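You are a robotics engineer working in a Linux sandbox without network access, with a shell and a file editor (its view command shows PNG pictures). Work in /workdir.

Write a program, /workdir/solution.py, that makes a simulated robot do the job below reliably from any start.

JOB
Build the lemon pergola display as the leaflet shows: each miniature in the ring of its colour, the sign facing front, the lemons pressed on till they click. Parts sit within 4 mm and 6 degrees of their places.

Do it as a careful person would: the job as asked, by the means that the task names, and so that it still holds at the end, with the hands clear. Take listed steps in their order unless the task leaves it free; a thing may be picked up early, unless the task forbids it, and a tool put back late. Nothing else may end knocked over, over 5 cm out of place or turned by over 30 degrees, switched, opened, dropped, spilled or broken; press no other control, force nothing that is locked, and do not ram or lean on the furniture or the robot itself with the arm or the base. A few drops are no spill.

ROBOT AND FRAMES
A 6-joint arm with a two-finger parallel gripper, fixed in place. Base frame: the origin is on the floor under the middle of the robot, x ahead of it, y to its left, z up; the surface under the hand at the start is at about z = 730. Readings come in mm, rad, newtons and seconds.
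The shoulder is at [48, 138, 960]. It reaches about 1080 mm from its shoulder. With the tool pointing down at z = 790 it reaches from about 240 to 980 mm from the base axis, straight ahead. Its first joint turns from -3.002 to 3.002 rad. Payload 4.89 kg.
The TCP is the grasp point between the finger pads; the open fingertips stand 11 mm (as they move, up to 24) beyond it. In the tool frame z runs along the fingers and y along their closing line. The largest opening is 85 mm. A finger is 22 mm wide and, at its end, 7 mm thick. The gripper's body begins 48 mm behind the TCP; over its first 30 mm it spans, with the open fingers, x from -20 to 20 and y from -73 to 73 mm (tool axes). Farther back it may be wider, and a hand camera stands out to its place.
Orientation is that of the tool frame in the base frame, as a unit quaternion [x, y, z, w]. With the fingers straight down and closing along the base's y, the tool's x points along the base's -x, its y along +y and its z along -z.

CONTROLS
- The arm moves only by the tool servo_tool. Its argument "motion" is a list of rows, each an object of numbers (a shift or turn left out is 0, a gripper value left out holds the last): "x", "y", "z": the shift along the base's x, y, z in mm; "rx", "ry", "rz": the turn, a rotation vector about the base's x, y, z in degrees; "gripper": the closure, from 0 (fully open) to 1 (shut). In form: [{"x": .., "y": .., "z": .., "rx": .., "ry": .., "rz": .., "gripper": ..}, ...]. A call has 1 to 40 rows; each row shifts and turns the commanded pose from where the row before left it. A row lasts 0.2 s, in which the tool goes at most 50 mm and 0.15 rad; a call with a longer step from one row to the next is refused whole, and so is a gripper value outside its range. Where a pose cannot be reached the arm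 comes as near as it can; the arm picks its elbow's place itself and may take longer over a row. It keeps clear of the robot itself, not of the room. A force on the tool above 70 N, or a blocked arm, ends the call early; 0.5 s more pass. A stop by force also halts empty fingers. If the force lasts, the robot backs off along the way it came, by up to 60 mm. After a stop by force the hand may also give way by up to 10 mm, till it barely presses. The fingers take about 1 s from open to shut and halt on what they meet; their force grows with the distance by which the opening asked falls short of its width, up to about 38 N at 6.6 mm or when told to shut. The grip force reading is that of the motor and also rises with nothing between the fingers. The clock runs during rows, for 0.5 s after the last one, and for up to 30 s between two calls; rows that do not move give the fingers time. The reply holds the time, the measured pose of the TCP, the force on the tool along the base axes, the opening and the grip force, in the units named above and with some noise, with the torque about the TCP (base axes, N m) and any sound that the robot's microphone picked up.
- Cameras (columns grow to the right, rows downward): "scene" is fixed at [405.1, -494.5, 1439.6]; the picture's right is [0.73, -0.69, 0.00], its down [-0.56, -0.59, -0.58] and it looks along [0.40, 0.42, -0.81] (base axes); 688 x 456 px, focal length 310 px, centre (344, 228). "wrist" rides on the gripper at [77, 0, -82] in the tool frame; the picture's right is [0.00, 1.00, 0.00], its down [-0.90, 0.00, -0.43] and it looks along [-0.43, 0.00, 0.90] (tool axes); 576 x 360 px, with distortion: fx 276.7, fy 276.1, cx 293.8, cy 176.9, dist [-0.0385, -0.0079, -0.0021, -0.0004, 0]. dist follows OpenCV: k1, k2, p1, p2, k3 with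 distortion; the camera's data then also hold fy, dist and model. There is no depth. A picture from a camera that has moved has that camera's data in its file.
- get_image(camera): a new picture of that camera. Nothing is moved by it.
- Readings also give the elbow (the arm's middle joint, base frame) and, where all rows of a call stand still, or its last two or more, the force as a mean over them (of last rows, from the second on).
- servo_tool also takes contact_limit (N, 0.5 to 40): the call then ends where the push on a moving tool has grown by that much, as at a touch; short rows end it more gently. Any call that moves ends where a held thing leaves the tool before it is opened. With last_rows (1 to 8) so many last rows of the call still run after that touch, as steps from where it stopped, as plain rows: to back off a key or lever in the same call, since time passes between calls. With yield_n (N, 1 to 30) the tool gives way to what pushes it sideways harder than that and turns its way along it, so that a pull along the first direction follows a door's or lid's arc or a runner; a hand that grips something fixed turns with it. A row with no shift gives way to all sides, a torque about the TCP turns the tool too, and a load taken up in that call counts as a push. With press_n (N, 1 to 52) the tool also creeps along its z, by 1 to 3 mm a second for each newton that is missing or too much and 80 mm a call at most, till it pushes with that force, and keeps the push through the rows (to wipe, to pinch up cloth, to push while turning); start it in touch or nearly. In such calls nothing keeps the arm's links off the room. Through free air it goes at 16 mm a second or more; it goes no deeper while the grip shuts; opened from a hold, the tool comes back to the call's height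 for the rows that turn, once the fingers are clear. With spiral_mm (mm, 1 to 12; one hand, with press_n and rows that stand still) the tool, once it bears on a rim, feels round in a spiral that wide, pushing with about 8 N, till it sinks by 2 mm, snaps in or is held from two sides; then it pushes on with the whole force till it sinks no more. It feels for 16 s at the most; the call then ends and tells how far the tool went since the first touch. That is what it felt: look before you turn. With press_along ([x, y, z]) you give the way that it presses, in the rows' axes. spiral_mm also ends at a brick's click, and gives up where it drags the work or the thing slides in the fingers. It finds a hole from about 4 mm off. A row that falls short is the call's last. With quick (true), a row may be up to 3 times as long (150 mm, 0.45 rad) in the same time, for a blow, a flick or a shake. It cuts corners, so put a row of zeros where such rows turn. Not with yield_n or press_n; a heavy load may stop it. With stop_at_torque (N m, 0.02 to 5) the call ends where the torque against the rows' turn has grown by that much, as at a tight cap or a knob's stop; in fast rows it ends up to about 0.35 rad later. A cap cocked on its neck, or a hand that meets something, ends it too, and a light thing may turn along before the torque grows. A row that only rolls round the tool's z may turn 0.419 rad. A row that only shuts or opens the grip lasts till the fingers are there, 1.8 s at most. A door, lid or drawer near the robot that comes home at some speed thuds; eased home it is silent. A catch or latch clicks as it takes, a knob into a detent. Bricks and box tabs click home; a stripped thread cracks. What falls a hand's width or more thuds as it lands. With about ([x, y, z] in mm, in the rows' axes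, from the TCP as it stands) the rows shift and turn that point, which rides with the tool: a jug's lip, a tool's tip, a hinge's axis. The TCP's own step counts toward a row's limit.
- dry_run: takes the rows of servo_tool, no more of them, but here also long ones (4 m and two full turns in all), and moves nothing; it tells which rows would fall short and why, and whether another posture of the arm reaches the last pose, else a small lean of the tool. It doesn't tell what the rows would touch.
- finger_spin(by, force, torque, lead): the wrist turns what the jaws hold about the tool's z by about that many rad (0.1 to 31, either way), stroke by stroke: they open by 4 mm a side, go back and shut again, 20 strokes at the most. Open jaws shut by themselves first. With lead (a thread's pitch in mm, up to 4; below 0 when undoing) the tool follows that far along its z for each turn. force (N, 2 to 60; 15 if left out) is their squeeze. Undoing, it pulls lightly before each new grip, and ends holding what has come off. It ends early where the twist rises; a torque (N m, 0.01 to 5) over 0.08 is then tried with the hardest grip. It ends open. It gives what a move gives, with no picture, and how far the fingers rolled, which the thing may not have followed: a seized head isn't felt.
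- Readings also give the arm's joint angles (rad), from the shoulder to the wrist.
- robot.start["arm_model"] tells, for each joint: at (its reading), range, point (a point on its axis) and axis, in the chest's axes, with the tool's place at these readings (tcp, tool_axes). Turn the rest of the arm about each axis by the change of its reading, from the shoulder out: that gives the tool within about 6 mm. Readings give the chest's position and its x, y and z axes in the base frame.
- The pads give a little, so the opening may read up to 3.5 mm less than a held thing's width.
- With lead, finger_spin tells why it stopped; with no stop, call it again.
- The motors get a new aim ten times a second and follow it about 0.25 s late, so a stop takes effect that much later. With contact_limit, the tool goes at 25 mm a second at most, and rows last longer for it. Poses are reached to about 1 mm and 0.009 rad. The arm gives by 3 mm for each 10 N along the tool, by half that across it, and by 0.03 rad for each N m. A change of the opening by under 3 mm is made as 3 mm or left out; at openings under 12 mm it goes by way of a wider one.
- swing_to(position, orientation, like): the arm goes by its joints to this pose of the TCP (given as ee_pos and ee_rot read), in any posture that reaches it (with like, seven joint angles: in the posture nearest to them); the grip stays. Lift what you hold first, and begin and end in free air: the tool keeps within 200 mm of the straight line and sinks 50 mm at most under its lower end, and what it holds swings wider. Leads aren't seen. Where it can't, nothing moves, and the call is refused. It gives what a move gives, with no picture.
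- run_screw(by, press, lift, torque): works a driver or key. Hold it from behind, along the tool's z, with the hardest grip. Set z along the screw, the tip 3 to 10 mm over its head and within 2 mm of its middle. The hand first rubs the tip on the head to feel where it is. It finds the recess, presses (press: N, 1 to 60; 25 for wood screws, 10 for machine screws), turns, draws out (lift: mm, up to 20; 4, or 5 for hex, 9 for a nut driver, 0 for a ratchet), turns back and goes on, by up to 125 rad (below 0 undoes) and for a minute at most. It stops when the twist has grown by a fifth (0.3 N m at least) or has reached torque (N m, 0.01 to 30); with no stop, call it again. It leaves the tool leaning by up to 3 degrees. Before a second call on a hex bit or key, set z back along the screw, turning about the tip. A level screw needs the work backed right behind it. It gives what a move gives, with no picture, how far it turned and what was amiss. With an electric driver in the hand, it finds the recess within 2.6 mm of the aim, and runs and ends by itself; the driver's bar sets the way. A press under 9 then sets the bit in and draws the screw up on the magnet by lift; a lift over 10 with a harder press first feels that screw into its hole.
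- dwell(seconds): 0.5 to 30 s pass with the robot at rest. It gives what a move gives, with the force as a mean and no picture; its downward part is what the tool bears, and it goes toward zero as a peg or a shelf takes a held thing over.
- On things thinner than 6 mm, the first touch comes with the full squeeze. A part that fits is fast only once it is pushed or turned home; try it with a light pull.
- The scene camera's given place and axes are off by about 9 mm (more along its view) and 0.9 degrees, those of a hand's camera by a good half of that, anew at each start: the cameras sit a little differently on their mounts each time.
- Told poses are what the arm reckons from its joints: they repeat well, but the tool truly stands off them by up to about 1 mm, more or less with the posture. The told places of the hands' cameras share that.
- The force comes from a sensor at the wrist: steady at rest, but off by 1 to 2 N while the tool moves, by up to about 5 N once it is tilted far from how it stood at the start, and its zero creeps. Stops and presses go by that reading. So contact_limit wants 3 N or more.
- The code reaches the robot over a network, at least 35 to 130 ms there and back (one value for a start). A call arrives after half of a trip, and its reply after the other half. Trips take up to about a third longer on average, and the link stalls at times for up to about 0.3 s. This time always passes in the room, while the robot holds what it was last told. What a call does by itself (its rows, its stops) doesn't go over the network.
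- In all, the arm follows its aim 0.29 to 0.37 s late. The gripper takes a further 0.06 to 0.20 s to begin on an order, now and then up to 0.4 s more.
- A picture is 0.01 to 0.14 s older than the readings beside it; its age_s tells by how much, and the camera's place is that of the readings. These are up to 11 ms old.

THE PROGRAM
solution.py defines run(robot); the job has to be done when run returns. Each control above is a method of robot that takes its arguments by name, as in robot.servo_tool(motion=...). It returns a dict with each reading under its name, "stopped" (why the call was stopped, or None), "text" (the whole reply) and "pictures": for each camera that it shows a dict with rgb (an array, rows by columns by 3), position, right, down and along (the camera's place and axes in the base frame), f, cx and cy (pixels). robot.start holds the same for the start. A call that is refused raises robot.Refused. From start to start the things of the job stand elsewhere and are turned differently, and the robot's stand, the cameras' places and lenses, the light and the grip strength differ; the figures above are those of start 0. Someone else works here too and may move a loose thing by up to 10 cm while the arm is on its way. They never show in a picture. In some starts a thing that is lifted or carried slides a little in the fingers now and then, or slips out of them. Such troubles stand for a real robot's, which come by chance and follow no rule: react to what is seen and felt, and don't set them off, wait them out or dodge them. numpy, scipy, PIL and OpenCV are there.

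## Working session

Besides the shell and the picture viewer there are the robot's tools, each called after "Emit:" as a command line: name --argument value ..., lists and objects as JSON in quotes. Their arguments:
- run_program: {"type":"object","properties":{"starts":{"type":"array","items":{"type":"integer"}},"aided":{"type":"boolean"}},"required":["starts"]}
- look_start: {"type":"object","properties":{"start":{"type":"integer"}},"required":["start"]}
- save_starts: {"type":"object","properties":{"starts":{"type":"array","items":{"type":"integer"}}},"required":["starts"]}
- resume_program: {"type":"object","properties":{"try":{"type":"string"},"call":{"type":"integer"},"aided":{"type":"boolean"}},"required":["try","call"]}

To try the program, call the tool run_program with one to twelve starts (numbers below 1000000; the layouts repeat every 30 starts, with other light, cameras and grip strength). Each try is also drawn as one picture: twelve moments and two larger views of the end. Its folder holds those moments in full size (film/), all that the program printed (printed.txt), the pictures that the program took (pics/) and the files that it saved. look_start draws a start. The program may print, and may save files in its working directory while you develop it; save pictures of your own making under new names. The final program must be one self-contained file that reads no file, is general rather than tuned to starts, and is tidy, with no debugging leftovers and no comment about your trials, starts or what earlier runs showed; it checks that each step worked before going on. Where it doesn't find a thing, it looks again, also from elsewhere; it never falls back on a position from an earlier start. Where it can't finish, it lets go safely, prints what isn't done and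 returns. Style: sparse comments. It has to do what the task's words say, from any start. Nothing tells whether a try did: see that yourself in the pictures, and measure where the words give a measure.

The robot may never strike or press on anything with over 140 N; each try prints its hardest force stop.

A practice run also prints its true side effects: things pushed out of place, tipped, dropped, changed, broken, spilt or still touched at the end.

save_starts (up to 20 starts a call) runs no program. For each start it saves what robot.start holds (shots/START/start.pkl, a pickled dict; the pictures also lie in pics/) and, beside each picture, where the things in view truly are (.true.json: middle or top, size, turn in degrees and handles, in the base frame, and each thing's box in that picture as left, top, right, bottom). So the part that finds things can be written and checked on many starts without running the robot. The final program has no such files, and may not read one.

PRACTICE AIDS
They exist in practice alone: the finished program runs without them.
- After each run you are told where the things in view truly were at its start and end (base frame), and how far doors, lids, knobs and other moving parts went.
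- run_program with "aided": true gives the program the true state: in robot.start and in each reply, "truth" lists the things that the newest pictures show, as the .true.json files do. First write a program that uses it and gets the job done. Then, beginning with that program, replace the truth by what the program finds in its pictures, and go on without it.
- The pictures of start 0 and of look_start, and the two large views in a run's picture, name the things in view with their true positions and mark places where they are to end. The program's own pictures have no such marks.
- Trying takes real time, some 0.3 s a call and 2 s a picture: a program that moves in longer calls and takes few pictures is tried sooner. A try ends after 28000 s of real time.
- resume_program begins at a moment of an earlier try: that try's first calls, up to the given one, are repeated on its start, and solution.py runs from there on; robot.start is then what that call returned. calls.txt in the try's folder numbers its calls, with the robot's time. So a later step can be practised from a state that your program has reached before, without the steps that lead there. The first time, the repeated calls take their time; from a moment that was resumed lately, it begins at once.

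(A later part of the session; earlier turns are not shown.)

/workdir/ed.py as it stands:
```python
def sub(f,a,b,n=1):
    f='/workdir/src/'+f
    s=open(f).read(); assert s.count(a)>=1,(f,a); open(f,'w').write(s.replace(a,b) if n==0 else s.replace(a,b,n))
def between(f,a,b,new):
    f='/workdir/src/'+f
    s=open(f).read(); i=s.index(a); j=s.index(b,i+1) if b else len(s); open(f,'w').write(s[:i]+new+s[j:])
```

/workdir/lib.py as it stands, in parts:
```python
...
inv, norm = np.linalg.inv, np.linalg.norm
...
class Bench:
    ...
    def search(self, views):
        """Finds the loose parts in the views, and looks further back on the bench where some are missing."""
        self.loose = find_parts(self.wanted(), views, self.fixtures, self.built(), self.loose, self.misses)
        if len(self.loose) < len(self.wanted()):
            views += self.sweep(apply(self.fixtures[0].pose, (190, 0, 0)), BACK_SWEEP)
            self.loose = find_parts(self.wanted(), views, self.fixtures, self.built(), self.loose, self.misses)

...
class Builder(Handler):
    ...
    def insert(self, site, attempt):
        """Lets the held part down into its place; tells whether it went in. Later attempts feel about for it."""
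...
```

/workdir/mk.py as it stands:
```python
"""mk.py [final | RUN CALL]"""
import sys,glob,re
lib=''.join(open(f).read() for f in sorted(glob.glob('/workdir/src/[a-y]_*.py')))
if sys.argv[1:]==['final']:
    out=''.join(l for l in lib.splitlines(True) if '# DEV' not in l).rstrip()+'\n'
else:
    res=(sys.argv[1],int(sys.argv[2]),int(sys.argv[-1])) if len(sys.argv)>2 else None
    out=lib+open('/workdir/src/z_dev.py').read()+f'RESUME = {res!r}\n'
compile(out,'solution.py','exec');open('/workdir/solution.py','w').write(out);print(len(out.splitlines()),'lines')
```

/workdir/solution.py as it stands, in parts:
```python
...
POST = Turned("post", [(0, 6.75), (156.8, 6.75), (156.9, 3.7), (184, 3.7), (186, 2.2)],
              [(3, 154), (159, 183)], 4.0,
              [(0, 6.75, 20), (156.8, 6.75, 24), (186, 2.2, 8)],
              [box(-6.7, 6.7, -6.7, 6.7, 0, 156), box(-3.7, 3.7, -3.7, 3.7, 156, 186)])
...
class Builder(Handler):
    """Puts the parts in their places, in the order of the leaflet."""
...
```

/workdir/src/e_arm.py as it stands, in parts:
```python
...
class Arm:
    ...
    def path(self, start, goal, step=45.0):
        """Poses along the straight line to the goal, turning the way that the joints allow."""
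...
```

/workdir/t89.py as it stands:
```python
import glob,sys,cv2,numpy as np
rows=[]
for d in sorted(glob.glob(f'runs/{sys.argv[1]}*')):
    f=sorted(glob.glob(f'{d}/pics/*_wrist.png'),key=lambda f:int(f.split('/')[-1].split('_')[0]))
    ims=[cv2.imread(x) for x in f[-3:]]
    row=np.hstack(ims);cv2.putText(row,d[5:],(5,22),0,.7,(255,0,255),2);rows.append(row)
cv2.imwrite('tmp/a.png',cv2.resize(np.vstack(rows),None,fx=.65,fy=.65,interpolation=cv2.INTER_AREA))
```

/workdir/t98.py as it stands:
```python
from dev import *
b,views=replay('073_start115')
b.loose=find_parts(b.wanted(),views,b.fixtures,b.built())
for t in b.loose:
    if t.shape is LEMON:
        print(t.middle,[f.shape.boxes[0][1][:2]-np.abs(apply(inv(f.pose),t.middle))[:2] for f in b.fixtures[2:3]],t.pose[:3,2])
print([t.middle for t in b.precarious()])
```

```bash
cd /workdir && sleep 200; tail -n 4 tmp/o1; tail -n 8 tmp/o2 | cut -c1-200; timeout 200 python3 t98.py; python3 mk.py; pgrep -af t104
```

```text
done
83 250 1 20 
83 225 0 20 
done
85 255 1 20 
85 235 0 20 
65 0 0 20 
65 255 1 20 
65 235 0 20 
done
79 225 0 20 lost sign [ 655. -584.  759.] (0.40); lost orange miniature [703. 284. 789.] (0.31); new sign [ 837. -482.  766.] (0.14); new orange miniature [ 576. -557.  760.] (-0.05)
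done
[493.37 350.8  753.67] [array([66.1 , 53.24])] [-0.17 -0.98  0.05]
[473.45 237.78 753.52] [array([101.07,  32.25])] [ 0.11 -0.99  0.05]
[451.39 343.4  752.98] [array([73.1 , 11.19])] [0.56 0.83 0.03]
[460.47 141.32 754.38] [array([ 4.74, 18.35])] [-0.81  0.57  0.13]
[array([460.47, 141.32, 754.38]), array([451.39, 343.4 , 752.98])]
2419 lines
```

Emit:
run_program --starts '[115,228,256,281,287,248]'

```text
start 115: the program ran to its end; ended at 1238 s after 681 calls; force stops 0; side effects: none; picture: runs/079_start115/film.png
truly, at the start (base frame, mm): tiled pergola plinth middle [605.0, -33.0, 744.0], turned 156.0 degrees; chestnut post middle [681.0, 380.0, 831.0], turned -89.0 degrees; chestnut post middle [681.0, 312.0, 831.0], turned -89.0 degrees; chestnut post middle [682.0, 244.0, 831.0], turned -89.0 degrees; chestnut post middle [683.0, 176.0, 831.0], turned -89.0 degrees; notched beam middle [799.0, -407.0, 738.0], turned 88.0 degrees; notched beam middle [706.0, -382.0, 754.0], turned -94.0 degrees; pergola rafter middle [602.0, -221.0, 744.0], turned -107.0 degrees; pergola rafter middle [568.0, -309.0, 754.0], turned -94.0 degrees; pergola rafter middle [545.0, -366.0, 754.0], turned 87.0 degrees; pergola rafter middle [562.0, -409.0, 754.0], turned -94.0 degrees; lemon display miniature middle [587.0, 220.0, 789.0], turned -76.0 degrees; melon display miniature middle [586.0, 391.0, 789.0], turned -109.0 degrees; pistachio display miniature middle [588.0, 163.0, 789.0], turned -65.0 degrees; aniseed display miniature middle [587.0, 277.0, 789.0], turned -87.0 degrees; berry display miniature middle [586.0, 334.0, 789.0], turned -98.0 degrees
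truly, at the end (base frame, mm): tiled pergola plinth middle [605.0, -33.0, 744.0], turned 156.0 degrees; chestnut post middle [482.0, -38.0, 829.0], turned -129.0 degrees; chestnut post middle [728.0, -27.0, 829.0], turned -129.0 degrees; chestnut post middle [526.0, 62.0, 829.0], turned -114.0 degrees; chestnut post middle [683.0, -128.0, 829.0], turned -116.0 degrees; notched beam middle [583.0, -83.0, 901.0], turned 156.0 degrees; notched beam middle [627.0, 17.0, 901.0], turned -24.0 degrees; pergola rafter middle [538.0, -4.0, 905.0], turned -24.0 degrees; pergola rafter middle [671.0, -61.0, 905.0], turned 156.0 degrees; pergola rafter middle [627.0, -43.0, 905.0], turned 156.0 degrees; pergola rafter middle [583.0, -23.0, 905.0], turned -24.0 degrees; lemon display miniature middle [682.0, -72.0, 801.0], turned -100.0 degrees; melon display miniature middle [642.0, -54.0, 801.0], turned -149.0 degrees; pistachio display miniature middle [602.0, -36.0, 801.0], turned -90.0 degrees; aniseed display miniature middle [563.0, -19.0, 801.0], turned -111.0 degrees; berry display miniature middle [523.0, -2.0, 801.0], turned -137.0 degrees
All parts are placed.
calls 681 cpu 157

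start 228: the program ran to its end; ended at 1301 s after 721 calls; force stops 0; side effects: none; picture: runs/079_start228/film.png
truly, at the start (base frame, mm): tiled pergola plinth middle [657.0, 9.0, 744.0], turned 19.0 degrees; chestnut post middle [748.0, 421.0, 831.0], turned -90.0 degrees; chestnut post middle [748.0, 353.0, 831.0], turned -90.0 degrees; chestnut post middle [748.0, 285.0, 831.0], turned -90.0 degrees; chestnut post middle [748.0, 217.0, 831.0], turned -90.0 degrees; notched beam middle [871.0, -356.0, 738.0], turned 68.0 degrees; notched beam middle [736.0, -366.0, 754.0], turned 93.0 degrees; pergola rafter middle [583.0, -212.0, 754.0], turned -89.0 degrees; pergola rafter middle [607.0, -253.0, 754.0], turned -99.0 degrees; pergola rafter middle [585.0, -312.0, 754.0], turned -89.0 degrees; pergola rafter middle [586.0, -362.0, 754.0], turned -89.0 degrees; lemon display miniature middle [653.0, 262.0, 789.0], turned -77.0 degrees; melon display miniature middle [653.0, 433.0, 789.0], turned -110.0 degrees; pistachio display miniature middle [653.0, 205.0, 789.0], turned -66.0 degrees; aniseed display miniature middle [643.0, 325.0, 789.0], turned -119.0 degrees; berry display miniature middle [653.0, 376.0, 789.0], turned -99.0 degrees
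truly, at the end (base frame, mm): tiled pergola plinth middle [657.0, 9.0, 744.0], turned 19.0 degrees; chestnut post middle [743.0, 98.0, 829.0], turned -116.0 degrees; chestnut post middle [779.0, -7.0, 829.0], turned -116.0 degrees; chestnut post middle [571.0, -79.0, 829.0], turned -130.0 degrees; chestnut post middle [536.0, 25.0, 829.0], turned -101.0 degrees; notched beam middle [639.0, 61.0, 901.0], turned -161.0 degrees; notched beam middle [675.0, -42.0, 901.0], turned -161.0 degrees; pergola rafter middle [680.0, 16.0, 905.0], turned -161.0 degrees; pergola rafter middle [726.0, 33.0, 905.0], turned -161.0 degrees; pergola rafter middle [635.0, 1.0, 905.0], turned -161.0 degrees; pergola rafter middle [589.0, -14.0, 905.0], turned -161.0 degrees; lemon display miniature middle [575.0, -14.0, 801.0], turned -118.0 degrees; melon display miniature middle [614.0, 0.0, 801.0], turned -149.0 degrees; pistachio display miniature middle [654.0, 14.0, 801.0], turned -87.0 degrees; aniseed display miniature middle [695.0, 29.0, 801.0], turned -144.0 degrees; berry display miniature middle [736.0, 42.0, 801.0], turned -143.0 degrees
Looking again: the arm was stopped on its way (stopped in row 3: the held thing left the tool; the commanded pose is now the measured one).
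All parts are placed.
calls 721 cpu 222

start 256: the program ran to its end; ended at 1353 s after 773 calls; force stops 0; side effects: none; picture: runs/079_start256/film.png
truly, at the start (base frame, mm): tiled pergola plinth middle [658.0, 24.0, 744.0], turned -87.0 degrees; chestnut post middle [748.0, 421.0, 831.0], turned -90.0 degrees; chestnut post middle [748.0, 353.0, 831.0], turned -90.0 degrees; chestnut post middle [748.0, 285.0, 831.0], turned -90.0 degrees; chestnut post middle [748.0, 217.0, 831.0], turned -90.0 degrees; notched beam middle [852.0, -360.0, 743.0], turned -128.0 degrees; notched beam middle [740.0, -311.0, 754.0], turned -90.0 degrees; pergola rafter middle [598.0, -196.0, 754.0], turned -90.0 degrees; pergola rafter middle [598.0, -246.0, 754.0], turned -90.0 degrees; pergola rafter middle [598.0, -296.0, 754.0], turned -90.0 degrees; pergola rafter middle [549.0, -351.0, 752.0], turned -64.0 degrees; lemon display miniature middle [643.0, 271.0, 789.0], turned -114.0 degrees; melon display miniature middle [653.0, 433.0, 789.0], turned -110.0 degrees; pistachio display miniature middle [653.0, 205.0, 789.0], turned -66.0 degrees; aniseed display miniature middle [642.0, 324.0, 789.0], turned 172.0 degrees; berry display miniature middle [653.0, 376.0, 789.0], turned -99.0 degrees
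truly, at the end (base frame, mm): tiled pergola plinth middle [658.0, 23.0, 744.0], turned -87.0 degrees; chestnut post middle [707.0, 137.0, 829.0], turned -102.0 degrees; chestnut post middle [610.0, -90.0, 829.0], turned -132.0 degrees; chestnut post middle [596.0, 130.0, 829.0], turned -102.0 degrees; chestnut post middle [719.0, -83.0, 829.0], turned -117.0 degrees; notched beam middle [712.0, 27.0, 901.0], turned -87.0 degrees; notched beam middle [603.0, 21.0, 901.0], turned -87.0 degrees; pergola rafter middle [654.0, 95.0, 905.0], turned -87.0 degrees; pergola rafter middle [656.0, 48.0, 905.0], turned -87.0 degrees; pergola rafter middle [662.0, -48.0, 905.0], turned -87.0 degrees; pergola rafter middle [659.0, 0.0, 905.0], turned -87.0 degrees; lemon display miniature middle [659.0, 109.0, 801.0], turned -126.0 degrees; melon display miniature middle [660.0, 67.0, 801.0], turned -77.0 degrees; pistachio display miniature middle [662.0, 23.0, 801.0], turned -18.0 degrees; aniseed display miniature middle [666.0, -19.0, 801.0], turned 100.0 degrees; berry display miniature middle [668.0, -61.0, 801.0], turned -167.0 degrees
Looking again: the sign does not go in.
All parts are placed.
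calls 773 cpu 127

start 281: the program ran to its end; ended at 1304 s after 727 calls; force stops 0; side effects: none; picture: runs/079_start281/film.png
truly, at the start (base frame, mm): tiled pergola plinth middle [698.0, 4.0, 744.0], turned -85.0 degrees; chestnut post middle [848.0, 421.0, 831.0], turned -90.0 degrees; chestnut post middle [848.0, 353.0, 831.0], turned -90.0 degrees; chestnut post middle [848.0, 285.0, 831.0], turned -90.0 degrees; chestnut post middle [848.0, 217.0, 831.0], turned -90.0 degrees; notched beam middle [937.0, -348.0, 747.0], turned -66.0 degrees; notched beam middle [854.0, -306.0, 754.0], turned -88.0 degrees; pergola rafter middle [666.0, -199.0, 753.0], turned 75.0 degrees; pergola rafter middle [716.0, -259.0, 754.0], turned 91.0 degrees; pergola rafter middle [712.0, -295.0, 754.0], turned -88.0 degrees; pergola rafter middle [713.0, -345.0, 754.0], turned -88.0 degrees; lemon display miniature middle [753.0, 262.0, 789.0], turned -77.0 degrees; melon display miniature middle [753.0, 433.0, 789.0], turned -110.0 degrees; pistachio display miniature middle [753.0, 205.0, 789.0], turned -66.0 degrees; aniseed display miniature middle [753.0, 319.0, 789.0], turned -88.0 degrees; berry display miniature middle [753.0, 376.0, 789.0], turned -99.0 degrees
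truly, at the end (base frame, mm): tiled pergola plinth middle [698.0, 4.0, 744.0], turned -85.0 degrees; chestnut post middle [634.0, 108.0, 829.0], turned -115.0 degrees; chestnut post middle [743.0, 118.0, 829.0], turned -100.0 degrees; chestnut post middle [653.0, -111.0, 829.0], turned -130.0 degrees; notched beam middle [753.0, 9.0, 901.0], turned 95.0 degrees; notched beam middle [644.0, -1.0, 901.0], turned -85.0 degrees; pergola rafter middle [704.0, -68.0, 905.0], turned 95.0 degrees; pergola rafter middle [700.0, -20.0, 905.0], turned 95.0 degrees; pergola rafter middle [696.0, 28.0, 905.0], turned -85.0 degrees; pergola rafter middle [692.0, 76.0, 905.0], turned -85.0 degrees; lemon display miniature middle [696.0, 90.0, 801.0], turned -87.0 degrees; melon display miniature middle [699.0, 47.0, 801.0], turned -73.0 degrees; pistachio display miniature middle [703.0, 4.0, 801.0], turned -16.0 degrees; aniseed display miniature middle [707.0, -39.0, 801.0], turned -38.0 degrees; berry display miniature middle [710.0, -81.0, 801.0], turned -169.0 degrees; pergola sign middle [639.0, -2.0, 769.0], turned -85.0 degrees
All parts are placed.
calls 727 cpu 178

start 287: the program ran to its end; ended at 1093 s after 625 calls; force stops 0; side effects: none; picture: runs/079_start287/film.png
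truly, at the start (base frame, mm): tiled pergola plinth middle [635.0, -55.0, 744.0], turned 99.0 degrees; chestnut post middle [788.0, 374.0, 831.0], turned -92.0 degrees; chestnut post middle [785.0, 306.0, 831.0], turned -92.0 degrees; chestnut post middle [783.0, 238.0, 831.0], turned -92.0 degrees; chestnut post middle [780.0, 170.0, 831.0], turned -92.0 degrees; notched beam middle [921.0, -405.0, 743.0], turned 40.0 degrees; notched beam middle [794.0, -387.0, 754.0], turned -92.0 degrees; pergola rafter middle [657.0, -266.0, 754.0], turned -92.0 degrees; pergola rafter middle [655.0, -316.0, 754.0], turned -92.0 degrees; pergola rafter middle [607.0, -444.0, 746.0], turned 90.0 degrees; pergola rafter middle [643.0, -381.0, 754.0], turned 69.0 degrees; lemon display miniature middle [687.0, 219.0, 789.0], turned -79.0 degrees; melon display miniature middle [693.0, 390.0, 789.0], turned -112.0 degrees; pistachio display miniature middle [685.0, 162.0, 789.0], turned -68.0 degrees; aniseed display miniature middle [689.0, 276.0, 789.0], turned -90.0 degrees; berry display miniature middle [691.0, 333.0, 789.0], turned -101.0 degrees
truly, at the end (base frame, mm): tiled pergola plinth middle [635.0, -55.0, 744.0], turned 99.0 degrees; chestnut post middle [565.0, 46.0, 829.0], turned -112.0 degrees; chestnut post middle [705.0, -156.0, 829.0], turned -127.0 degrees; chestnut post middle [673.0, 62.0, 829.0], turned -111.0 degrees; chestnut post middle [597.0, -172.0, 829.0], turned -127.0 degrees; notched beam middle [581.0, -63.0, 901.0], turned -82.0 degrees; notched beam middle [689.0, -47.0, 901.0], turned -82.0 degrees; pergola rafter middle [646.0, -127.0, 905.0], turned -82.0 degrees; pergola rafter middle [639.0, -79.0, 905.0], turned -81.0 degrees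; pergola rafter middle [625.0, 16.0, 905.0], turned 98.0 degrees; pergola rafter middle [632.0, -32.0, 905.0], turned 98.0 degrees; lemon display miniature middle [643.0, -140.0, 801.0], turned -116.0 degrees; melon display miniature middle [636.0, -97.0, 801.0], turned -179.0 degrees; pistachio display miniature middle [630.0, -55.0, 801.0], turned -120.0 degrees; aniseed display miniature middle [623.0, -13.0, 801.0], turned -37.0 degrees; berry display miniature middle [617.0, 28.0, 801.0], turned -48.0 degrees
All parts are placed.
calls 625 cpu 126

start 248: the program ran to its end; ended at 1230 s after 676 calls; force stops 0; side effects: none; picture: runs/079_start248/film.png
truly, at the start (base frame, mm): tiled pergola plinth middle [573.0, 2.0, 744.0], turned 135.0 degrees; chestnut post middle [689.0, 427.0, 831.0], turned -93.0 degrees; chestnut post middle [686.0, 360.0, 831.0], turned -93.0 degrees; chestnut post middle [683.0, 292.0, 831.0], turned -93.0 degrees; chestnut post middle [680.0, 224.0, 831.0], turned -93.0 degrees; notched beam middle [762.0, -331.0, 754.0], turned -90.0 degrees; notched beam middle [714.0, -331.0, 754.0], turned -90.0 degrees; pergola rafter middle [571.0, -216.0, 754.0], turned -90.0 degrees; pergola rafter middle [572.0, -266.0, 754.0], turned -90.0 degrees; pergola rafter middle [569.0, -400.0, 743.0], turned -89.0 degrees; pergola rafter middle [572.0, -366.0, 754.0], turned -90.0 degrees; lemon display miniature middle [587.0, 273.0, 789.0], turned -80.0 degrees; melon display miniature middle [595.0, 444.0, 789.0], turned -113.0 degrees; pistachio display miniature middle [584.0, 216.0, 789.0], turned -69.0 degrees; aniseed display miniature middle [590.0, 330.0, 789.0], turned -91.0 degrees; berry display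 miniature middle [592.0, 387.0, 789.0], turned -102.0 degrees
truly, at the end (base frame, mm): tiled pergola plinth middle [573.0, 2.0, 744.0], turned 135.0 degrees; chestnut post middle [612.0, -115.0, 829.0], turned -151.0 degrees; chestnut post middle [535.0, 119.0, 829.0], turned -105.0 degrees; chestnut post middle [690.0, -38.0, 829.0], turned -120.0 degrees; chestnut post middle [457.0, 41.0, 829.0], turned -120.0 degrees; notched beam middle [535.0, -37.0, 901.0], turned -45.0 degrees; notched beam middle [612.0, 40.0, 901.0], turned -45.0 degrees; pergola rafter middle [625.0, -49.0, 905.0], turned 135.0 degrees; pergola rafter middle [591.0, -15.0, 905.0], turned -45.0 degrees; pergola rafter middle [523.0, 52.0, 905.0], turned -45.0 degrees; pergola rafter middle [557.0, 18.0, 905.0], turned -45.0 degrees; lemon display miniature middle [631.0, -63.0, 801.0], turned -110.0 degrees; melon display miniature middle [599.0, -32.0, 801.0], turned -150.0 degrees; pistachio display miniature middle [570.0, -1.0, 801.0], turned -98.0 degrees; aniseed display miniature middle [539.0, 28.0, 801.0], turned -120.0 degrees; berry display miniature middle [509.0, 60.0, 801.0], turned -132.0 degrees
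Looking again: the lemon is not where it was.
All parts are placed.
calls 676 cpu 155
```

```bash
cd /workdir && python3 t89.py 079; for d in runs/079*; do echo "== $d clicks $(grep -c 'SOUND.*click' $d/log.txt)"; grep "SOUND" $d/log.txt | grep -v click | cut -c1-150; done; head -5 runs/079_start115/log.txt | cut -c1-150; for s in 228 256 248; do echo "== $s"; grep -B7 -A4 TROUBLE runs/079_start$s/log.txt | cut -c1-210; done
```

```text
== runs/079_start115 clicks 0
 581 1068.5 SOUND heard: snap
 609 1114.3 SOUND heard: snap
 641 1166.7 SOUND heard: snap
 669 1212.7 SOUND heard: snap
== runs/079_start228 clicks 0
 571 1033.3 SOUND heard: snap
 603 1086.2 SOUND heard: snap
 657 1180.4 SOUND heard: snap
 709 1275.3 SOUND heard: snap
== runs/079_start248 clicks 0
 577 1054.6 SOUND heard: snap
 605 1101.6 SOUND heard: snap
 633 1150.7 SOUND heard: snap
 664 1201.8 SOUND heard: snap
== runs/079_start256 clicks 0
 669 1180.1 SOUND heard: snap
 700 1229.1 SOUND heard: snap
 732 1278.9 SOUND heard: snap
 761 1328.3 SOUND heard: snap
== runs/079_start281 clicks 0
 549  976.3 SOUND heard: snap
 577 1020.7 SOUND heard: snap
 686 1231.2 SOUND heard: snap
 715 1276.2 SOUND heard: snap
== runs/079_start287 clicks 0
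 521  923.9 SOUND heard: snap
 553  969.9 SOUND heard: snap
 582 1015.4 SOUND heard: snap
 613 1063.5 SOUND heard: snap
  29   32.4 settled [-1.7 -2.9 0.7] [604.5 -32.1 758.2] 156.14 20 [yellow orange green blue red]
  29   32.4 --- checkpoint 0 cpu 44.92
  33   65.9 inspect lemon [461.1 140.5 754.0] [0.5 -0.6 -0.1] tilt 79.86 merit 0.57
  33   65.9 stage lemon 4.64 tilts 49.86 30.00 open 44 [-8.5 0.0 34.7] to [530.3 473.1 764.9]
  36   75.3 hover [0.0 -0.1 -0.1] merit 0.66
== 228
 425  749.1 measure beam [-0.0 -0.2 -1.2] 0.23 merit 0.70
 425  749.1 gauge [-0.0 0.2 -0.0 -0.2] 
 429  755.6 inspect rafter [607.2 -253.6 753.8] [0.5 -0.9 -1.3] tilt 4.65 merit 0.68
 429  755.6 plan 0.45 tilts 4.65 0.00 open 24 [12.0 -0.0 19.2]
 432  763.2 hover [0.2 0.6 0.9] merit 0.59
 434  768.0 shut 10.00 [0.4 0.2 -1.0] [0.4 1.0 0.3]
 436  771.4 STOP stopped in row 3: the held thing left the tool; the commanded pose is now the measured one [0.2 0.0 -1.2] [-73.4 -269.0 -92.6] [stopped in row 3: the held thing left the tool; the commanded pos
 436  771.4 TROUBLE the arm was stopped on its way (stopped in row 3: the held thing left the tool; the commanded pose is now the measured one)
 460  793.3 surveyed 6 6 [-0.7 -0.2 -0.3]
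 460  793.3 --- checkpoint 14 cpu 146.90
 464  827.6   track [0.2 0.4 -0.2] -0.08 [0.81 58]
 464  827.6 measure beam [0.3 0.3 -0.7] 1.90 merit 0.70
== 256
 292  493.8 levelled -1.29
 294  496.7    creep [-4.5 8.6 -18.7] [-221.8 -21.2 0.5]
 295  499.0    creep [-2.5 5.3 -9.4] [-226.1 -20.0 0.6]
 296  500.4    creep [-1.9 3.7 -7.8] [-226.1 -20.0 0.6]
 297  501.9    creep [-1.8 3.0 -6.6] [-226.1 -20.1 3.4]
 299  507.5 led in 1.00 stopped in row 16: the force on the tool changed by as much as was asked; the commanded pose now lies on the row's line, as far along as the tool got [0.1 0.2 0.4] [0.1 0.1 0.1]
 300  508.8 lowered high 8.88 [1.1 2.7] [0.7 -0.2 -0.5] [-0.1 0.0 0.0]
 301  510.5 TROUBLE the sign does not go in
 305  519.0 in hand 0 [-0.0 0.1 -0.0] [0.0 0.0 0.0] merit 0.28
 306  520.0    creep [7.3 -2.5 -2.5] [-16.0 227.0 -26.2]
 307  521.8    creep [-0.3 -0.4 0.5] [-16.0 227.0 -26.2]
 308  522.7    creep [0.3 0.7 -0.0] [-16.0 227.0 -26.2]
== 248
  43   81.5 in hand 0.05 [0.3 -0.2 0.2] [-0.0 0.4 0.0] merit 0.44
  43   81.5 in hand 0.17 [0.2 -0.2 0.3] [-0.0 0.2 0.0] merit 0.45
  44   82.5    creep [0.2 -0.2 -1.0] [-2.5 -1.3 0.4]
  45   87.0 set down 0.78
  47   90.3 --- checkpoint 0 cpu 31.08
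  47   90.3 hemmed in lemon [722.2 403.9 751.6] 17.39
  51  105.7 inspect lemon [717.9 409.1 757.0] [-4.3 5.1 5.5] tilt 24.94 merit 0.00
  51  105.7 TROUBLE the lemon is not where it was
  75  131.1 surveyed 20 20 [0.0 -0.6 0.2]
  75  131.1 --- checkpoint 0 cpu 48.84
  79  152.4 inspect yellow miniature [587.0 272.4 787.6] [-0.3 -0.4 0.3] tilt 0.28 merit 0.66
  79  152.4 plan 0.10 tilts 0.28 0.00 open 32 [-0.0 0.0 105.7]
```

View /workdir/tmp/a.png

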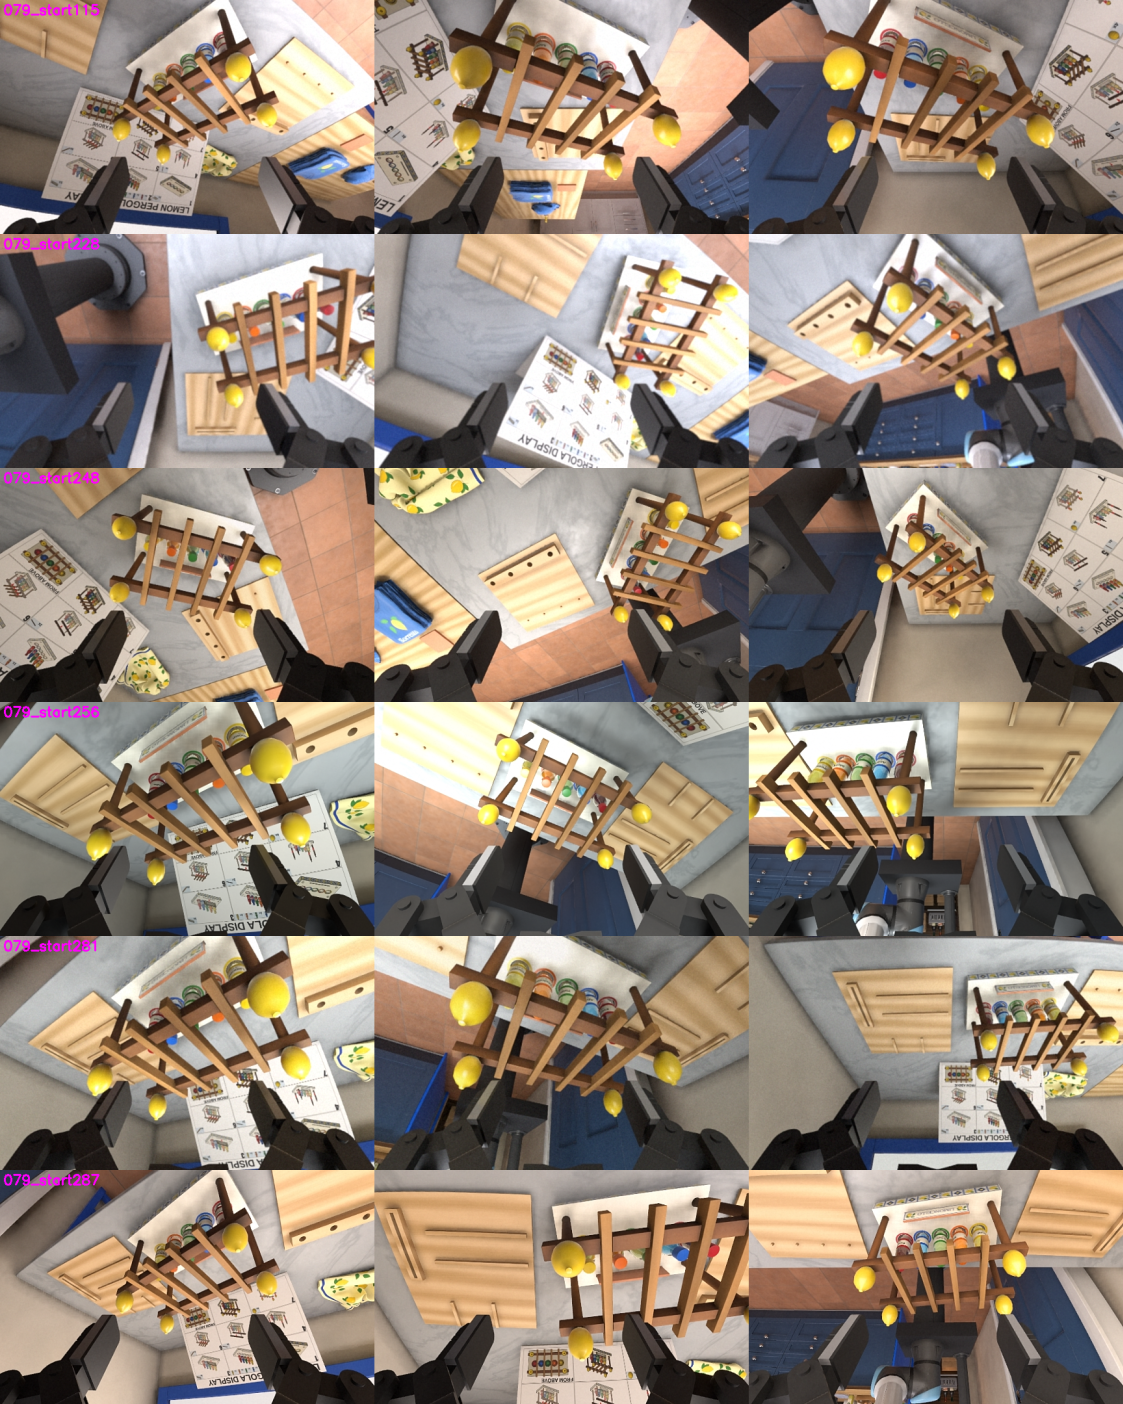

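```bash
cd /workdir && awk '$1>=175 && $1<=232' runs/079_start256/log.txt | cut -c1-170; echo ...; awk '$1>=305 && $1<=372' runs/079_start256/log.txt | cut -c1-170; sed -n 55,169p src/e_arm.py
```

```text
 175  316.0    creep [-0.8 -0.7 -3.9] [4.1 1.8 5.4]
 176  317.1    creep [0.1 -0.1 0.5] [5.4 3.3 5.5]
 177  325.1 led in 1.00 stopped in row 36: the force on the tool changed by as much as was asked; the commanded pose now lies on the row's line, as far along as the tool 
 178  326.2 lowered high 10.00 [-0.3 -1.0] [1.2 3.4 1.2] [-0.0 0.1 0.1]
 183  330.5 in hand 0 [0.1 -0.1 0.0] [0.0 0.0 0.0] merit 0.68
 183  330.5   track [0.2 -0.2 0.1] 0.01 [0.94 149]
 185  332.2   track [0.1 0.0 -0.0] -0.07 [0.91 73]
 187  336.3 levelled -0.28
 189  339.2    creep [-1.4 6.4 -11.1] [-117.6 -7.1 4.5]
 190  341.3    creep [0.5 0.4 -0.2] [-119.1 -5.8 6.1]
 191  342.2    creep [0.6 0.3 -0.2] [-116.2 -5.6 4.6]
 192  343.2    creep [-0.2 -0.7 0.0] [-116.2 -5.6 4.6]
 194  351.2 led in 1.00 stopped in row 33: the force on the tool changed by as much as was asked; the commanded pose now lies on the row's line, as far along as the tool 
 195  352.6 lowered high 3.51 [0.7 -4.6] [0.7 0.0 -0.8] [-0.0 0.1 0.0]
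 196  354.0 pushed high 3.60 [1.2 -4.2] [1.2 0.7 0.6] [-0.1 0.1 0.0]
 201  358.3 in hand 0 [0.0 0.2 0.0] [-0.0 -0.0 0.2] merit 0.44
 201  358.3   track [-0.1 -0.1 0.1] 0.06 [0.94 137]
 203  360.1   track [0.2 0.3 -0.0] 0.00 [0.87 81]
 205  364.2 levelled -0.73
 207  366.9    creep [-2.1 11.1 -17.4] [-209.4 -13.9 2.3]
 208  369.9    creep [0.1 0.8 -0.4] [-210.7 -18.2 2.1]
 209  370.8    creep [0.4 -0.5 0.9] [-208.1 -9.7 2.6]
 210  371.8    creep [0.5 -0.4 0.2] [-206.7 -8.2 2.7]
 212  377.6 led in 1.00 stopped in row 22: the force on the tool changed by as much as was asked; the commanded pose now lies on the row's line, as far along as the tool 
 213  378.8 lowered high 4.68 [1.1 4.0] [0.9 0.1 -1.0] [-0.1 0.1 0.0]
 214  380.2 pushed high 4.68 [1.1 4.1] [0.5 0.5 -0.6] [-0.1 0.1 0.0]
 215  381.8 pushed hard high 4.58 [1.2 4.0] [0.6 0.7 -0.2] [-0.1 0.1 0.0]
 220  386.1 in hand 0 [0.0 -0.0 0.0] [-0.0 -0.0 0.1] merit 0.57
 220  386.1   track [-0.2 -0.3 -0.0] 0.01 [0.94 136]
 222  387.8   track [0.3 0.4 0.2] -0.01 [0.88 80]
 224  392.0 levelled -0.28
 226  394.9    creep [-2.0 11.5 -17.2] [-209.3 -16.7 -0.1]
 227  397.8    creep [0.1 0.1 -0.0] [-209.3 -16.7 -0.1]
 228  402.6 led in 1.00 stopped in row 21: the force on the tool changed by as much as was asked; the commanded pose now lies on the row's line, as far along as the tool 
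 229  403.8 lowered high 3.77 [0.2 4.6] [0.2 -0.5 -0.3] [-0.0 -0.0 0.1]
 230  405.2 pushed high 3.78 [0.2 4.3] [0.2 -0.8 0.0] [0.0 0.0 0.0]
 231  406.8 pushed hard high 3.78 [0.5 4.3] [0.4 -0.1 0.3] [-0.1 -0.0 0.1]
...
 305  519.0 in hand 0 [-0.0 0.1 -0.0] [0.0 0.0 0.0] merit 0.28
 306  520.0    creep [7.3 -2.5 -2.5] [-16.0 227.0 -26.2]
 307  521.8    creep [-0.3 -0.4 0.5] [-16.0 227.0 -26.2]
 308  522.7    creep [0.3 0.7 -0.0] [-16.0 227.0 -26.2]
 309  523.7    creep [-0.2 -0.3 -0.1] [-16.0 227.0 -26.2]
 311  526.5 set down 17.47
 337  553.8 surveyed 15 15 [-0.4 0.0 0.4]
 337  553.8 --- checkpoint 5 cpu 59.39
 341  575.5 inspect sign [604.0 -414.6 763.3] [0.8 -2.1 -0.3] tilt 13.57 merit 0.95
 341  575.5 plan 5.44 tilts 13.57 0.00 open 19 [-0.0 0.0 59.3]
 344  588.2 hover [-0.0 0.0 -0.0] merit 0.60
 346  593.3 shut 5.10 [1.3 -1.0 -0.9] [-0.5 0.3 0.7]
 351  603.0 in hand 0 [-0.1 -0.3 -0.0] [0.0 -0.0 -0.1] merit 0.59
 351  603.0   track [0.1 -0.1 0.2] 0.03 [0.94 115]
 353  604.7   track [0.0 0.3 -0.3] 0.07 [0.89 55]
 354  605.8    creep [0.7 -0.2 -4.6] [-3.2 0.9 -0.2]
 355  607.2    creep [-0.0 0.2 -0.1] [-3.2 1.1 2.6]
 356  615.1 led in -1.00 None [0.4 0.2 -0.4] [-0.1 0.0 0.0]
 357  617.2 lowered high -1.30 [-0.2 0.7] [0.8 0.1 -0.6] [-0.0 0.0 0.0]
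 362  624.2   track [-0.0 0.2 0.0] 0.04 [0.88 256]
 362  624.2 measure sign [-0.1 -0.3 -0.7] 1.14 merit 0.93
 362  624.2 --- checkpoint 6 cpu 66.02
 366  632.6 inspect post [747.5 284.3 830.3] [0.4 0.0 0.2] tilt 0.35 merit 0.97
 366  632.6 plan 0.19 tilts 0.35 0.00 open 28 [-0.0 0.0 145.8]
 369  638.1 hover [-0.0 0.1 -0.1] merit 0.92
 371  643.1 shut 13.70 [-0.2 -0.4 0.3] [-0.1 0.3 0.7]
        x = np.cos(q[5]) * back + np.sin(q[5]) * np.cross(z, back)
        T = shift(*third + self.hand * z)
        T[:3, :3] = np.c_[x, np.cross(z, x), z]
        return elbow, first, second, third, T

    def spheres(self, q):
        """Centres and radii of spheres that cover the forearm and the wrist."""
        elbow, first, second, third, T = self.chain(q)
        z = T[:3, 2]
        links = [(elbow, first, 50, 9), (first - 0.16 * (second - first), second, 52, 5),
                 (second - 0.2 * (third - second), third, 48, 4), (third - 25 * z, third + 80 * z, 45, 4)]
        return (np.vstack([np.linspace(a, b, n) for a, b, _, n in links]),
                np.concatenate([np.full(n, r) for _, _, r, n in links]))


class Arm:
    """Moves the tool and keeps the last readings and the commanded pose."""

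    def __init__(self, robot):
        self.robot = robot
        self.kin = Kinematics(robot.start)
        self.mount, self.white = np.eye(4), 220.0
        self.clicks = 0
        self.note(robot.start)
        self.aim = self.pose.copy()

    def note(self, reply):
        self.reply = reply
        self.pose = placed(twist(np.r_[0, 0, 0, Rotation.from_quat(reply["ee_rot"]).as_rotvec()]), reply["ee_pos"])
        self.opening = reply["gripper_width"]
        heard = " ".join(row for row in reply["text"].splitlines() if row.startswith("heard"))
        self.clicks += "snap" in heard or "click" in heard

    def path(self, start, goal, step=45.0):
        """Poses along the straight line to the goal, turning the way that the joints allow."""
        a, b = self.kin.solve(start), self.kin.solve(goal)
        way = goal[:3, 3] - start[:3, 3]
        spin = rotvec(goal @ inv(start))
        by_joints = a is not None and b is not None and (norm(spin) > 0.6 or abs(b[5] - a[5]) > 2)
        n = int(norm(way) / step + 0.999) or 1
        while True:
            poses = []
            for t in np.arange(1, n) / n:
                R = self.kin.chain(a + t * (b - a))[4] if by_joints else twist(np.r_[0, 0, 0, t * spin]) @ start
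                poses.append(placed(R, start[:3, 3] + t * way))
            poses.append(goal)
            widest = max(norm(rotvec(q @ inv(p))) for p, q in zip([start] + poses, poses))
            if widest < 0.145 or n > 150:
                return poses
            n = max(n + 1, int(n * widest / 0.145))

    def send(self, poses, opening=None, **options):
        """Runs through the poses; tells whether the tool got to the last one unstopped."""
        for k in range(0, len(poses), 40):
            rows, last = [], self.aim
            for T in poses[k:k + 40]:
                step = np.r_[T[:3, 3] - last[:3, 3], np.degrees(rotvec(T @ inv(last)))]
                rows.append(dict(zip(("x", "y", "z", "rx", "ry", "rz"), step.tolist())))
                last = T
            if opening is not None:
                rows[0]["gripper"] = float(np.clip(1 - opening / 85, 0, 1))
            try:
                self.note(self.robot.servo_tool(motion=rows, **options))
            except self.robot.Refused as refusal:
                raise Trouble(f"a move was refused ({refusal})") from refusal
            if self.reply["stopped"] or (norm(self.pose[:3, 3] - last[:3, 3]) > 12 and norm(self.reply["force"]) < 9):
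                way = [self.aim] + poses[k:k + 40]
                way = [placed(b, p) for a, b in zip(way, way[1:]) for p in np.linspace(a[:3, 3], b[:3, 3], 30)]
                on_line = min(way, key=lambda T: norm((T - self.pose)[:3, 3]))
                self.aim = on_line if "row's line" in self.reply["text"] else self.pose.copy()
                if 'as much as was asked' not in str(self.reply['stopped']): note('STOP', self.reply["stopped"], self.reply["force"], (self.pose - last)[:3, 3], [l for l in self.reply['text'].split('\n')[9:] if not l.startswith(('chest', 'joints allow', 'elbow'))])  # DEV
                return False
            self.aim = last
        return True

    def go(self, goal, step=45.0, opening=None, **options):
        return self.send(self.path(self.aim, goal, step), opening, **options)

    def resync(self):
        """Counts further moves from where the tool really is."""
        self.aim = self.pose.copy()

    def creep(self, goal, point, tolerance=0.35):
        """Shifts the tool until a point that rides with it stands where it would at the goal."""
        for _ in range(4):
            miss = apply(goal, point) - apply(self.pose, point)
            note('   creep', miss, 1000 * rotvec(self.pose @ inv(goal)))  # DEV
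            if norm(miss[:2]) < tolerance and abs(miss[2]) < 1.2:
                return
            self.go(shift(*miss * (0.8 if norm(miss) < 2 else 1)) @ self.aim, 2.0, contact_limit=5)

    def push(self, force, depth):
        """Goes down until the push has grown by so much."""
        return self.go(shift(z=-depth) @ self.aim, 1.5 if force < 10 else 2.5, contact_limit=force)

    def ease(self):
        """Takes a lasting downward push off the tool."""
        if self.reply["force"][2] > 7:
            self.go(shift(z=self.pose[2, 3] - self.aim[2, 3]) @ self.aim, 3)

    def grip(self, opening):
        self.note(self.robot.servo_tool(motion=[{"gripper": float(np.clip(1 - opening / 85, 0, 1))}]))

    def look(self):
        picture = self.robot.get_image(camera="wrist")["pictures"]["wrist"]
        return View(picture, self.pose, self.opening, self.mount, self.white)


def camera_pose(target, distance, yaw, lean):
    """The tool pose whose camera looks at the target from that far, leaning from the vertical towards yaw."""
    R = downward(yaw, lean - 25.5)
    sight = apply(turn(Z, yaw) @ turn(Y, -lean), -Z)
    return placed(R, np.asarray(target) - distance * sight - apply(R, CAMERA_AT))
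```

```bash
cd /workdir && python3 - <<'E'
import glob,re,numpy as np
for f in sorted(glob.glob('runs/0[5-9]*/log.txt')):
    L=open(f).read().split('\n');bad=[]
    for i,l in enumerate(L):
        m=re.search(r'creep \[(.*?)\] \[(.*?)\]',l)
        if m and np.linalg.norm(np.array(m[2].split(),float))>30: bad.append((l.split()[0],int(np.linalg.norm(np.array(m[2].split(),float)))))
    st=[re.search(r'row \d+',l)[0] for l in L if 'led in' in l and 'stopped' in l]
    if bad or st: print(f[5:-8],bad[:3],len(bad),st)
E
python3 - <<'E'
import sys;sys.path.insert(0,'/workdir')
from ed import *
sub('e_arm.py','''on_line = min(way, key=lambda T: norm((T - self.pose)[:3, 3]))''','''on_line = min(way, key=lambda T: norm((T - self.pose) * [60, 60, 60, 1]))''')
E
awk '$1>=160 && $1<=176' runs/079_start256/log.txt | cut -c1-150; grep -h "STOP" runs/0[6-9]*/log.txt | cut -c14-110 | grep -v "held thing" | head -20; sed -n 30,73p src/z_dev.py
```

```text
064_start2 [] 0 ['row 14', 'row 16', 'row 16', 'row 26', 'row 16', 'row 20', 'row 20']
079_start256 [('189', 117), ('190', 119), ('191', 116)] 30 ['row 36', 'row 33', 'row 22', 'row 21', 'row 20', 'row 10', 'row 24', 'row 16']
 162  290.8 inspect sign [597.5 -418.4 757.8] [0.4 -1.5 -0.3] tilt 7.60 merit 1.03
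 162  290.8 plan 4.90 tilts 7.60 0.00 open 19 [0.0 -0.0 59.3]
 165  298.3 hover [-0.0 -0.1 -0.0] merit 0.72
 167  303.4 shut 5.50 [1.1 1.1 0.1] [0.2 0.3 0.3]
 172  313.2 in hand 0 [0.0 -0.2 0.0] [0.0 0.0 -0.1] merit 0.64
 172  313.2   track [-0.3 -0.2 -0.9] 0.04 [0.93 119]
 174  314.9   track [0.6 0.3 0.1] -0.01 [0.89 53]
 175  316.0    creep [-0.8 -0.7 -3.9] [4.1 1.8 5.4]
 176  317.1    creep [0.1 -0.1 0.5] [5.4 3.3 5.5]
TOP stopped in row 5: it sank and bears again, or is held from two sides; the commanded pose is n
    v = View(picture, self.pose, self.opening, self.mount, self.white); v.call = self.robot.calls
    SHOTS[v.call] = ({k: x for k, x in picture.items() if k != 'rgb'}, self.pose.copy(), self.opening)
    return v
Arm.look = _look
Arm.error = lambda self: ((self.pose - self.aim)[:3, 3], 1000 * rotvec(self.pose @ inv(self.aim)))
SH = {s.name: s for s in (PLINTH, BEAM, RAFTER, SIGN, BOTTLE, POST, LEMON, TABLE, LEAFLET, RACK_TRAY, RAIL_TRAY, DISPLAY)}
def pack(t): return t and (t.shape.name, t.pose.copy(), t.colour)
def unpack(t): return t and Thing(SH[t[0]], t[1], t[2])
CK = {}
def checkpoint(b):
    CK[ROBOT[0].calls] = dict(fixtures=[pack(t) for t in b.fixtures], loose=[pack(t) for t in b.loose], plinth=pack(b.plinth), parts=[pack(s.part) for s in b.sites],
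        colours=[s.colour for s in b.sites[:5]], mount=b.arm.mount, white=b.arm.white, aim=b.arm.aim.copy(), model=b.arm.kin.__dict__.copy(), last=(b.arm.pose.copy(), b.arm.opening))
    note('--- checkpoint', sum(bool(s.part) for s in b.sites), 'cpu', time.process_time()); dump(b)
def dump(b):
    pickle.dump(dict(log=LOG, shots=SHOTS, ck=CK, mount=b.arm.mount, white=b.arm.white), open('dump.pkl', 'wb'))
def restore(b, c):
    b.fixtures = tuple(map(unpack, c['fixtures'])); b.loose = list(map(unpack, c['loose'])); b.plinth = unpack(c['plinth'])
    b.sites = sites_in_order(c['colours'])
    for s, p in zip(b.sites, c['parts']): s.part = unpack(p); s.clicked = bool(p) and s.shape is LEMON
    b.arm.mount, b.arm.white = c['mount'], c['white']
_run = run
def run(robot):
    ROBOT[0] = robot = Proxy(robot)
    builders = []
    init, settle = Builder.__init__, Builder.settle_in
    def _init(self, r):
        if RESUME:
            c = pickle.load(open(f'/workdir/runs/{RESUME[0]}/dump.pkl', 'rb'))['ck'][RESUME[1]]
            Kinematics.__init__ = lambda k, s: k.__dict__.update(c['model'])
            if 'ee_pos' not in r.start:
                r.start = dict(r.start, ee_pos=c['last'][0][:3, 3], ee_rot=Rotation.from_matrix(c['last'][0][:3, :3]).as_quat(), gripper_width=c['last'][1])
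            def _settle(self):
                restore(self, c); robot.calls = RESUME[2]; self.arm.note(robot.dwell(seconds=0.5)); self.arm.resync(); self.look()
            Builder.settle_in = _settle
        init(self, r); builders.append(self)
    Builder.__init__ = _init
    try:
        _run(robot)
    except Exception:
        note('CRASH', traceback.format_exc()[-700:]); print(traceback.format_exc()[-200:])
    finally:
        Builder.__init__, Builder.settle_in = init, settle
        if builders: dump(builders[0])
    print('calls', robot.calls, 'cpu', round(time.process_time()))
```

```bash
cd /workdir && grep "checkpoint 5" runs/079_start256/log.txt; c=$(grep "checkpoint 5" runs/079_start256/log.txt | head -1 | awk '{print $1}'); python3 mk.py 079_start256 $c; cat >> solution.py <<'E'
_advance = Builder.advance
def advance(self, site):
    if site.shape is POST: raise RuntimeError('end of test')
    return _advance(self, site)
Builder.advance = advance
E
```

```text
 158  281.6 --- checkpoint 5 cpu 39.29
 337  553.8 --- checkpoint 5 cpu 59.39
2419 lines
```

Emit:
resume_program --try "079_start256" --call 158

```text
start 256: the program ran to its end; ended at 364 s after 45 calls; force stops 0; side effects: none; picture: runs/080_start256/film.png
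truly, at the start (base frame, mm): tiled pergola plinth middle [658.0, 24.0, 744.0], turned -87.0 degrees; chestnut post middle [748.0, 421.0, 831.0], turned -90.0 degrees; chestnut post middle [748.0, 353.0, 831.0], turned -90.0 degrees; chestnut post middle [748.0, 285.0, 831.0], turned -90.0 degrees; chestnut post middle [748.0, 217.0, 831.0], turned -90.0 degrees; notched beam middle [852.0, -360.0, 743.0], turned -128.0 degrees; notched beam middle [740.0, -311.0, 754.0], turned -90.0 degrees; pergola rafter middle [598.0, -196.0, 754.0], turned -90.0 degrees; pergola rafter middle [598.0, -246.0, 754.0], turned -90.0 degrees; pergola rafter middle [598.0, -296.0, 754.0], turned -90.0 degrees; pergola rafter middle [549.0, -351.0, 752.0], turned -64.0 degrees; lemon display miniature middle [643.0, 271.0, 789.0], turned -114.0 degrees; melon display miniature middle [653.0, 433.0, 789.0], turned -110.0 degrees; pistachio display miniature middle [653.0, 205.0, 789.0], turned -66.0 degrees; aniseed display miniature middle [642.0, 324.0, 789.0], turned 172.0 degrees; berry display miniature middle [653.0, 376.0, 789.0], turned -99.0 degrees
truly, at the end (base frame, mm): tiled pergola plinth middle [658.0, 23.0, 744.0], turned -87.0 degrees; chestnut post middle [748.0, 421.0, 831.0], turned -90.0 degrees; chestnut post middle [748.0, 353.0, 831.0], turned -90.0 degrees; chestnut post middle [748.0, 285.0, 831.0], turned -90.0 degrees; chestnut post middle [748.0, 217.0, 831.0], turned -90.0 degrees; notched beam middle [852.0, -360.0, 743.0], turned -128.0 degrees; notched beam middle [740.0, -311.0, 754.0], turned -90.0 degrees; pergola rafter middle [598.0, -196.0, 754.0], turned -90.0 degrees; pergola rafter middle [598.0, -246.0, 754.0], turned -90.0 degrees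; pergola rafter middle [598.0, -296.0, 754.0], turned -90.0 degrees; pergola rafter middle [549.0, -351.0, 752.0], turned -64.0 degrees; lemon display miniature middle [659.0, 109.0, 801.0], turned -126.0 degrees; melon display miniature middle [660.0, 67.0, 801.0], turned -77.0 degrees; pistachio display miniature middle [662.0, 23.0, 801.0], turned -18.0 degrees; aniseed display miniature middle [666.0, -19.0, 801.0], turned 100.0 degrees; berry display miniature middle [668.0, -61.0, 801.0], turned -167.0 degrees
~^^^^^^
  File "solution.py", line 2422, in advance
    if site.shape is POST: raise RuntimeError('end of test')
                           ^^^^^^^^^^^^^^^^^^^^^^^^^^^^^^^^^
RuntimeError: end of test

calls 203 cpu 7
```

```bash
cd /workdir && awk '$1>=172' runs/080_start256/log.txt | cut -c1-130 | head -24
```

```text
 174  314.6 in hand 0 [-0.0 -0.0 0.0] [0.0 0.0 0.0] merit 0.60
 174  314.6   track [-0.4 -0.3 -0.5] 0.02 [0.89 123]
 176  316.3   track [0.6 0.3 -0.1] 0.02 [0.89 53]
 177  317.5    creep [-0.3 0.6 -4.7] [-2.6 5.0 2.0]
 178  318.8    creep [0.1 0.3 0.0] [-1.2 3.6 1.9]
 179  326.8 led in 1.00 None [0.1 6.1 7.0] [-0.1 0.0 0.0]
 180  328.1 lowered high 4.02 [-0.1 1.9] [0.0 3.8 1.5] [0.0 0.1 0.0]
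 181  329.5 pushed high 3.92 [-0.2 1.9] [0.4 3.6 1.8] [0.0 -0.0 0.1]
 186  333.8 in hand 0 [-0.0 -0.2 0.0] [0.0 -0.0 -0.1] merit 0.46
 186  333.8   track [0.3 -0.0 -0.2] 0.02 [0.92 125]
 188  335.7   track [0.4 0.2 0.0] 0.03 [0.86 57]
 190  339.9 levelled -0.91
 192  342.7    creep [-0.2 1.1 -4.5] [-5.4 1.7 3.4]
 193  344.1    creep [0.6 -0.2 0.0] [-5.4 1.7 3.4]
 194  345.0    creep [-0.5 0.3 0.4] [-5.4 1.7 3.4]
 195  345.9    creep [-0.5 0.3 0.3] [-5.4 1.7 3.4]
 197  354.8 led in 1.00 None [0.7 0.4 0.2] [-0.0 0.1 0.0]
 198  356.6 lowered high 0.00 [-0.1 -0.1] [0.7 0.3 0.4] [-0.1 0.0 0.1]
 203  363.5   track [0.0 0.1 0.6] 0.08 [0.82 246]
 203  363.5 measure sign [0.3 0.1 -0.8] 1.82 merit 0.94
 203  363.5 --- checkpoint 6 cpu 6.91
 203  363.5 CRASH Traceback (most recent call last):
  File "solution.py", line 2412, in run
    _run(robot)
```

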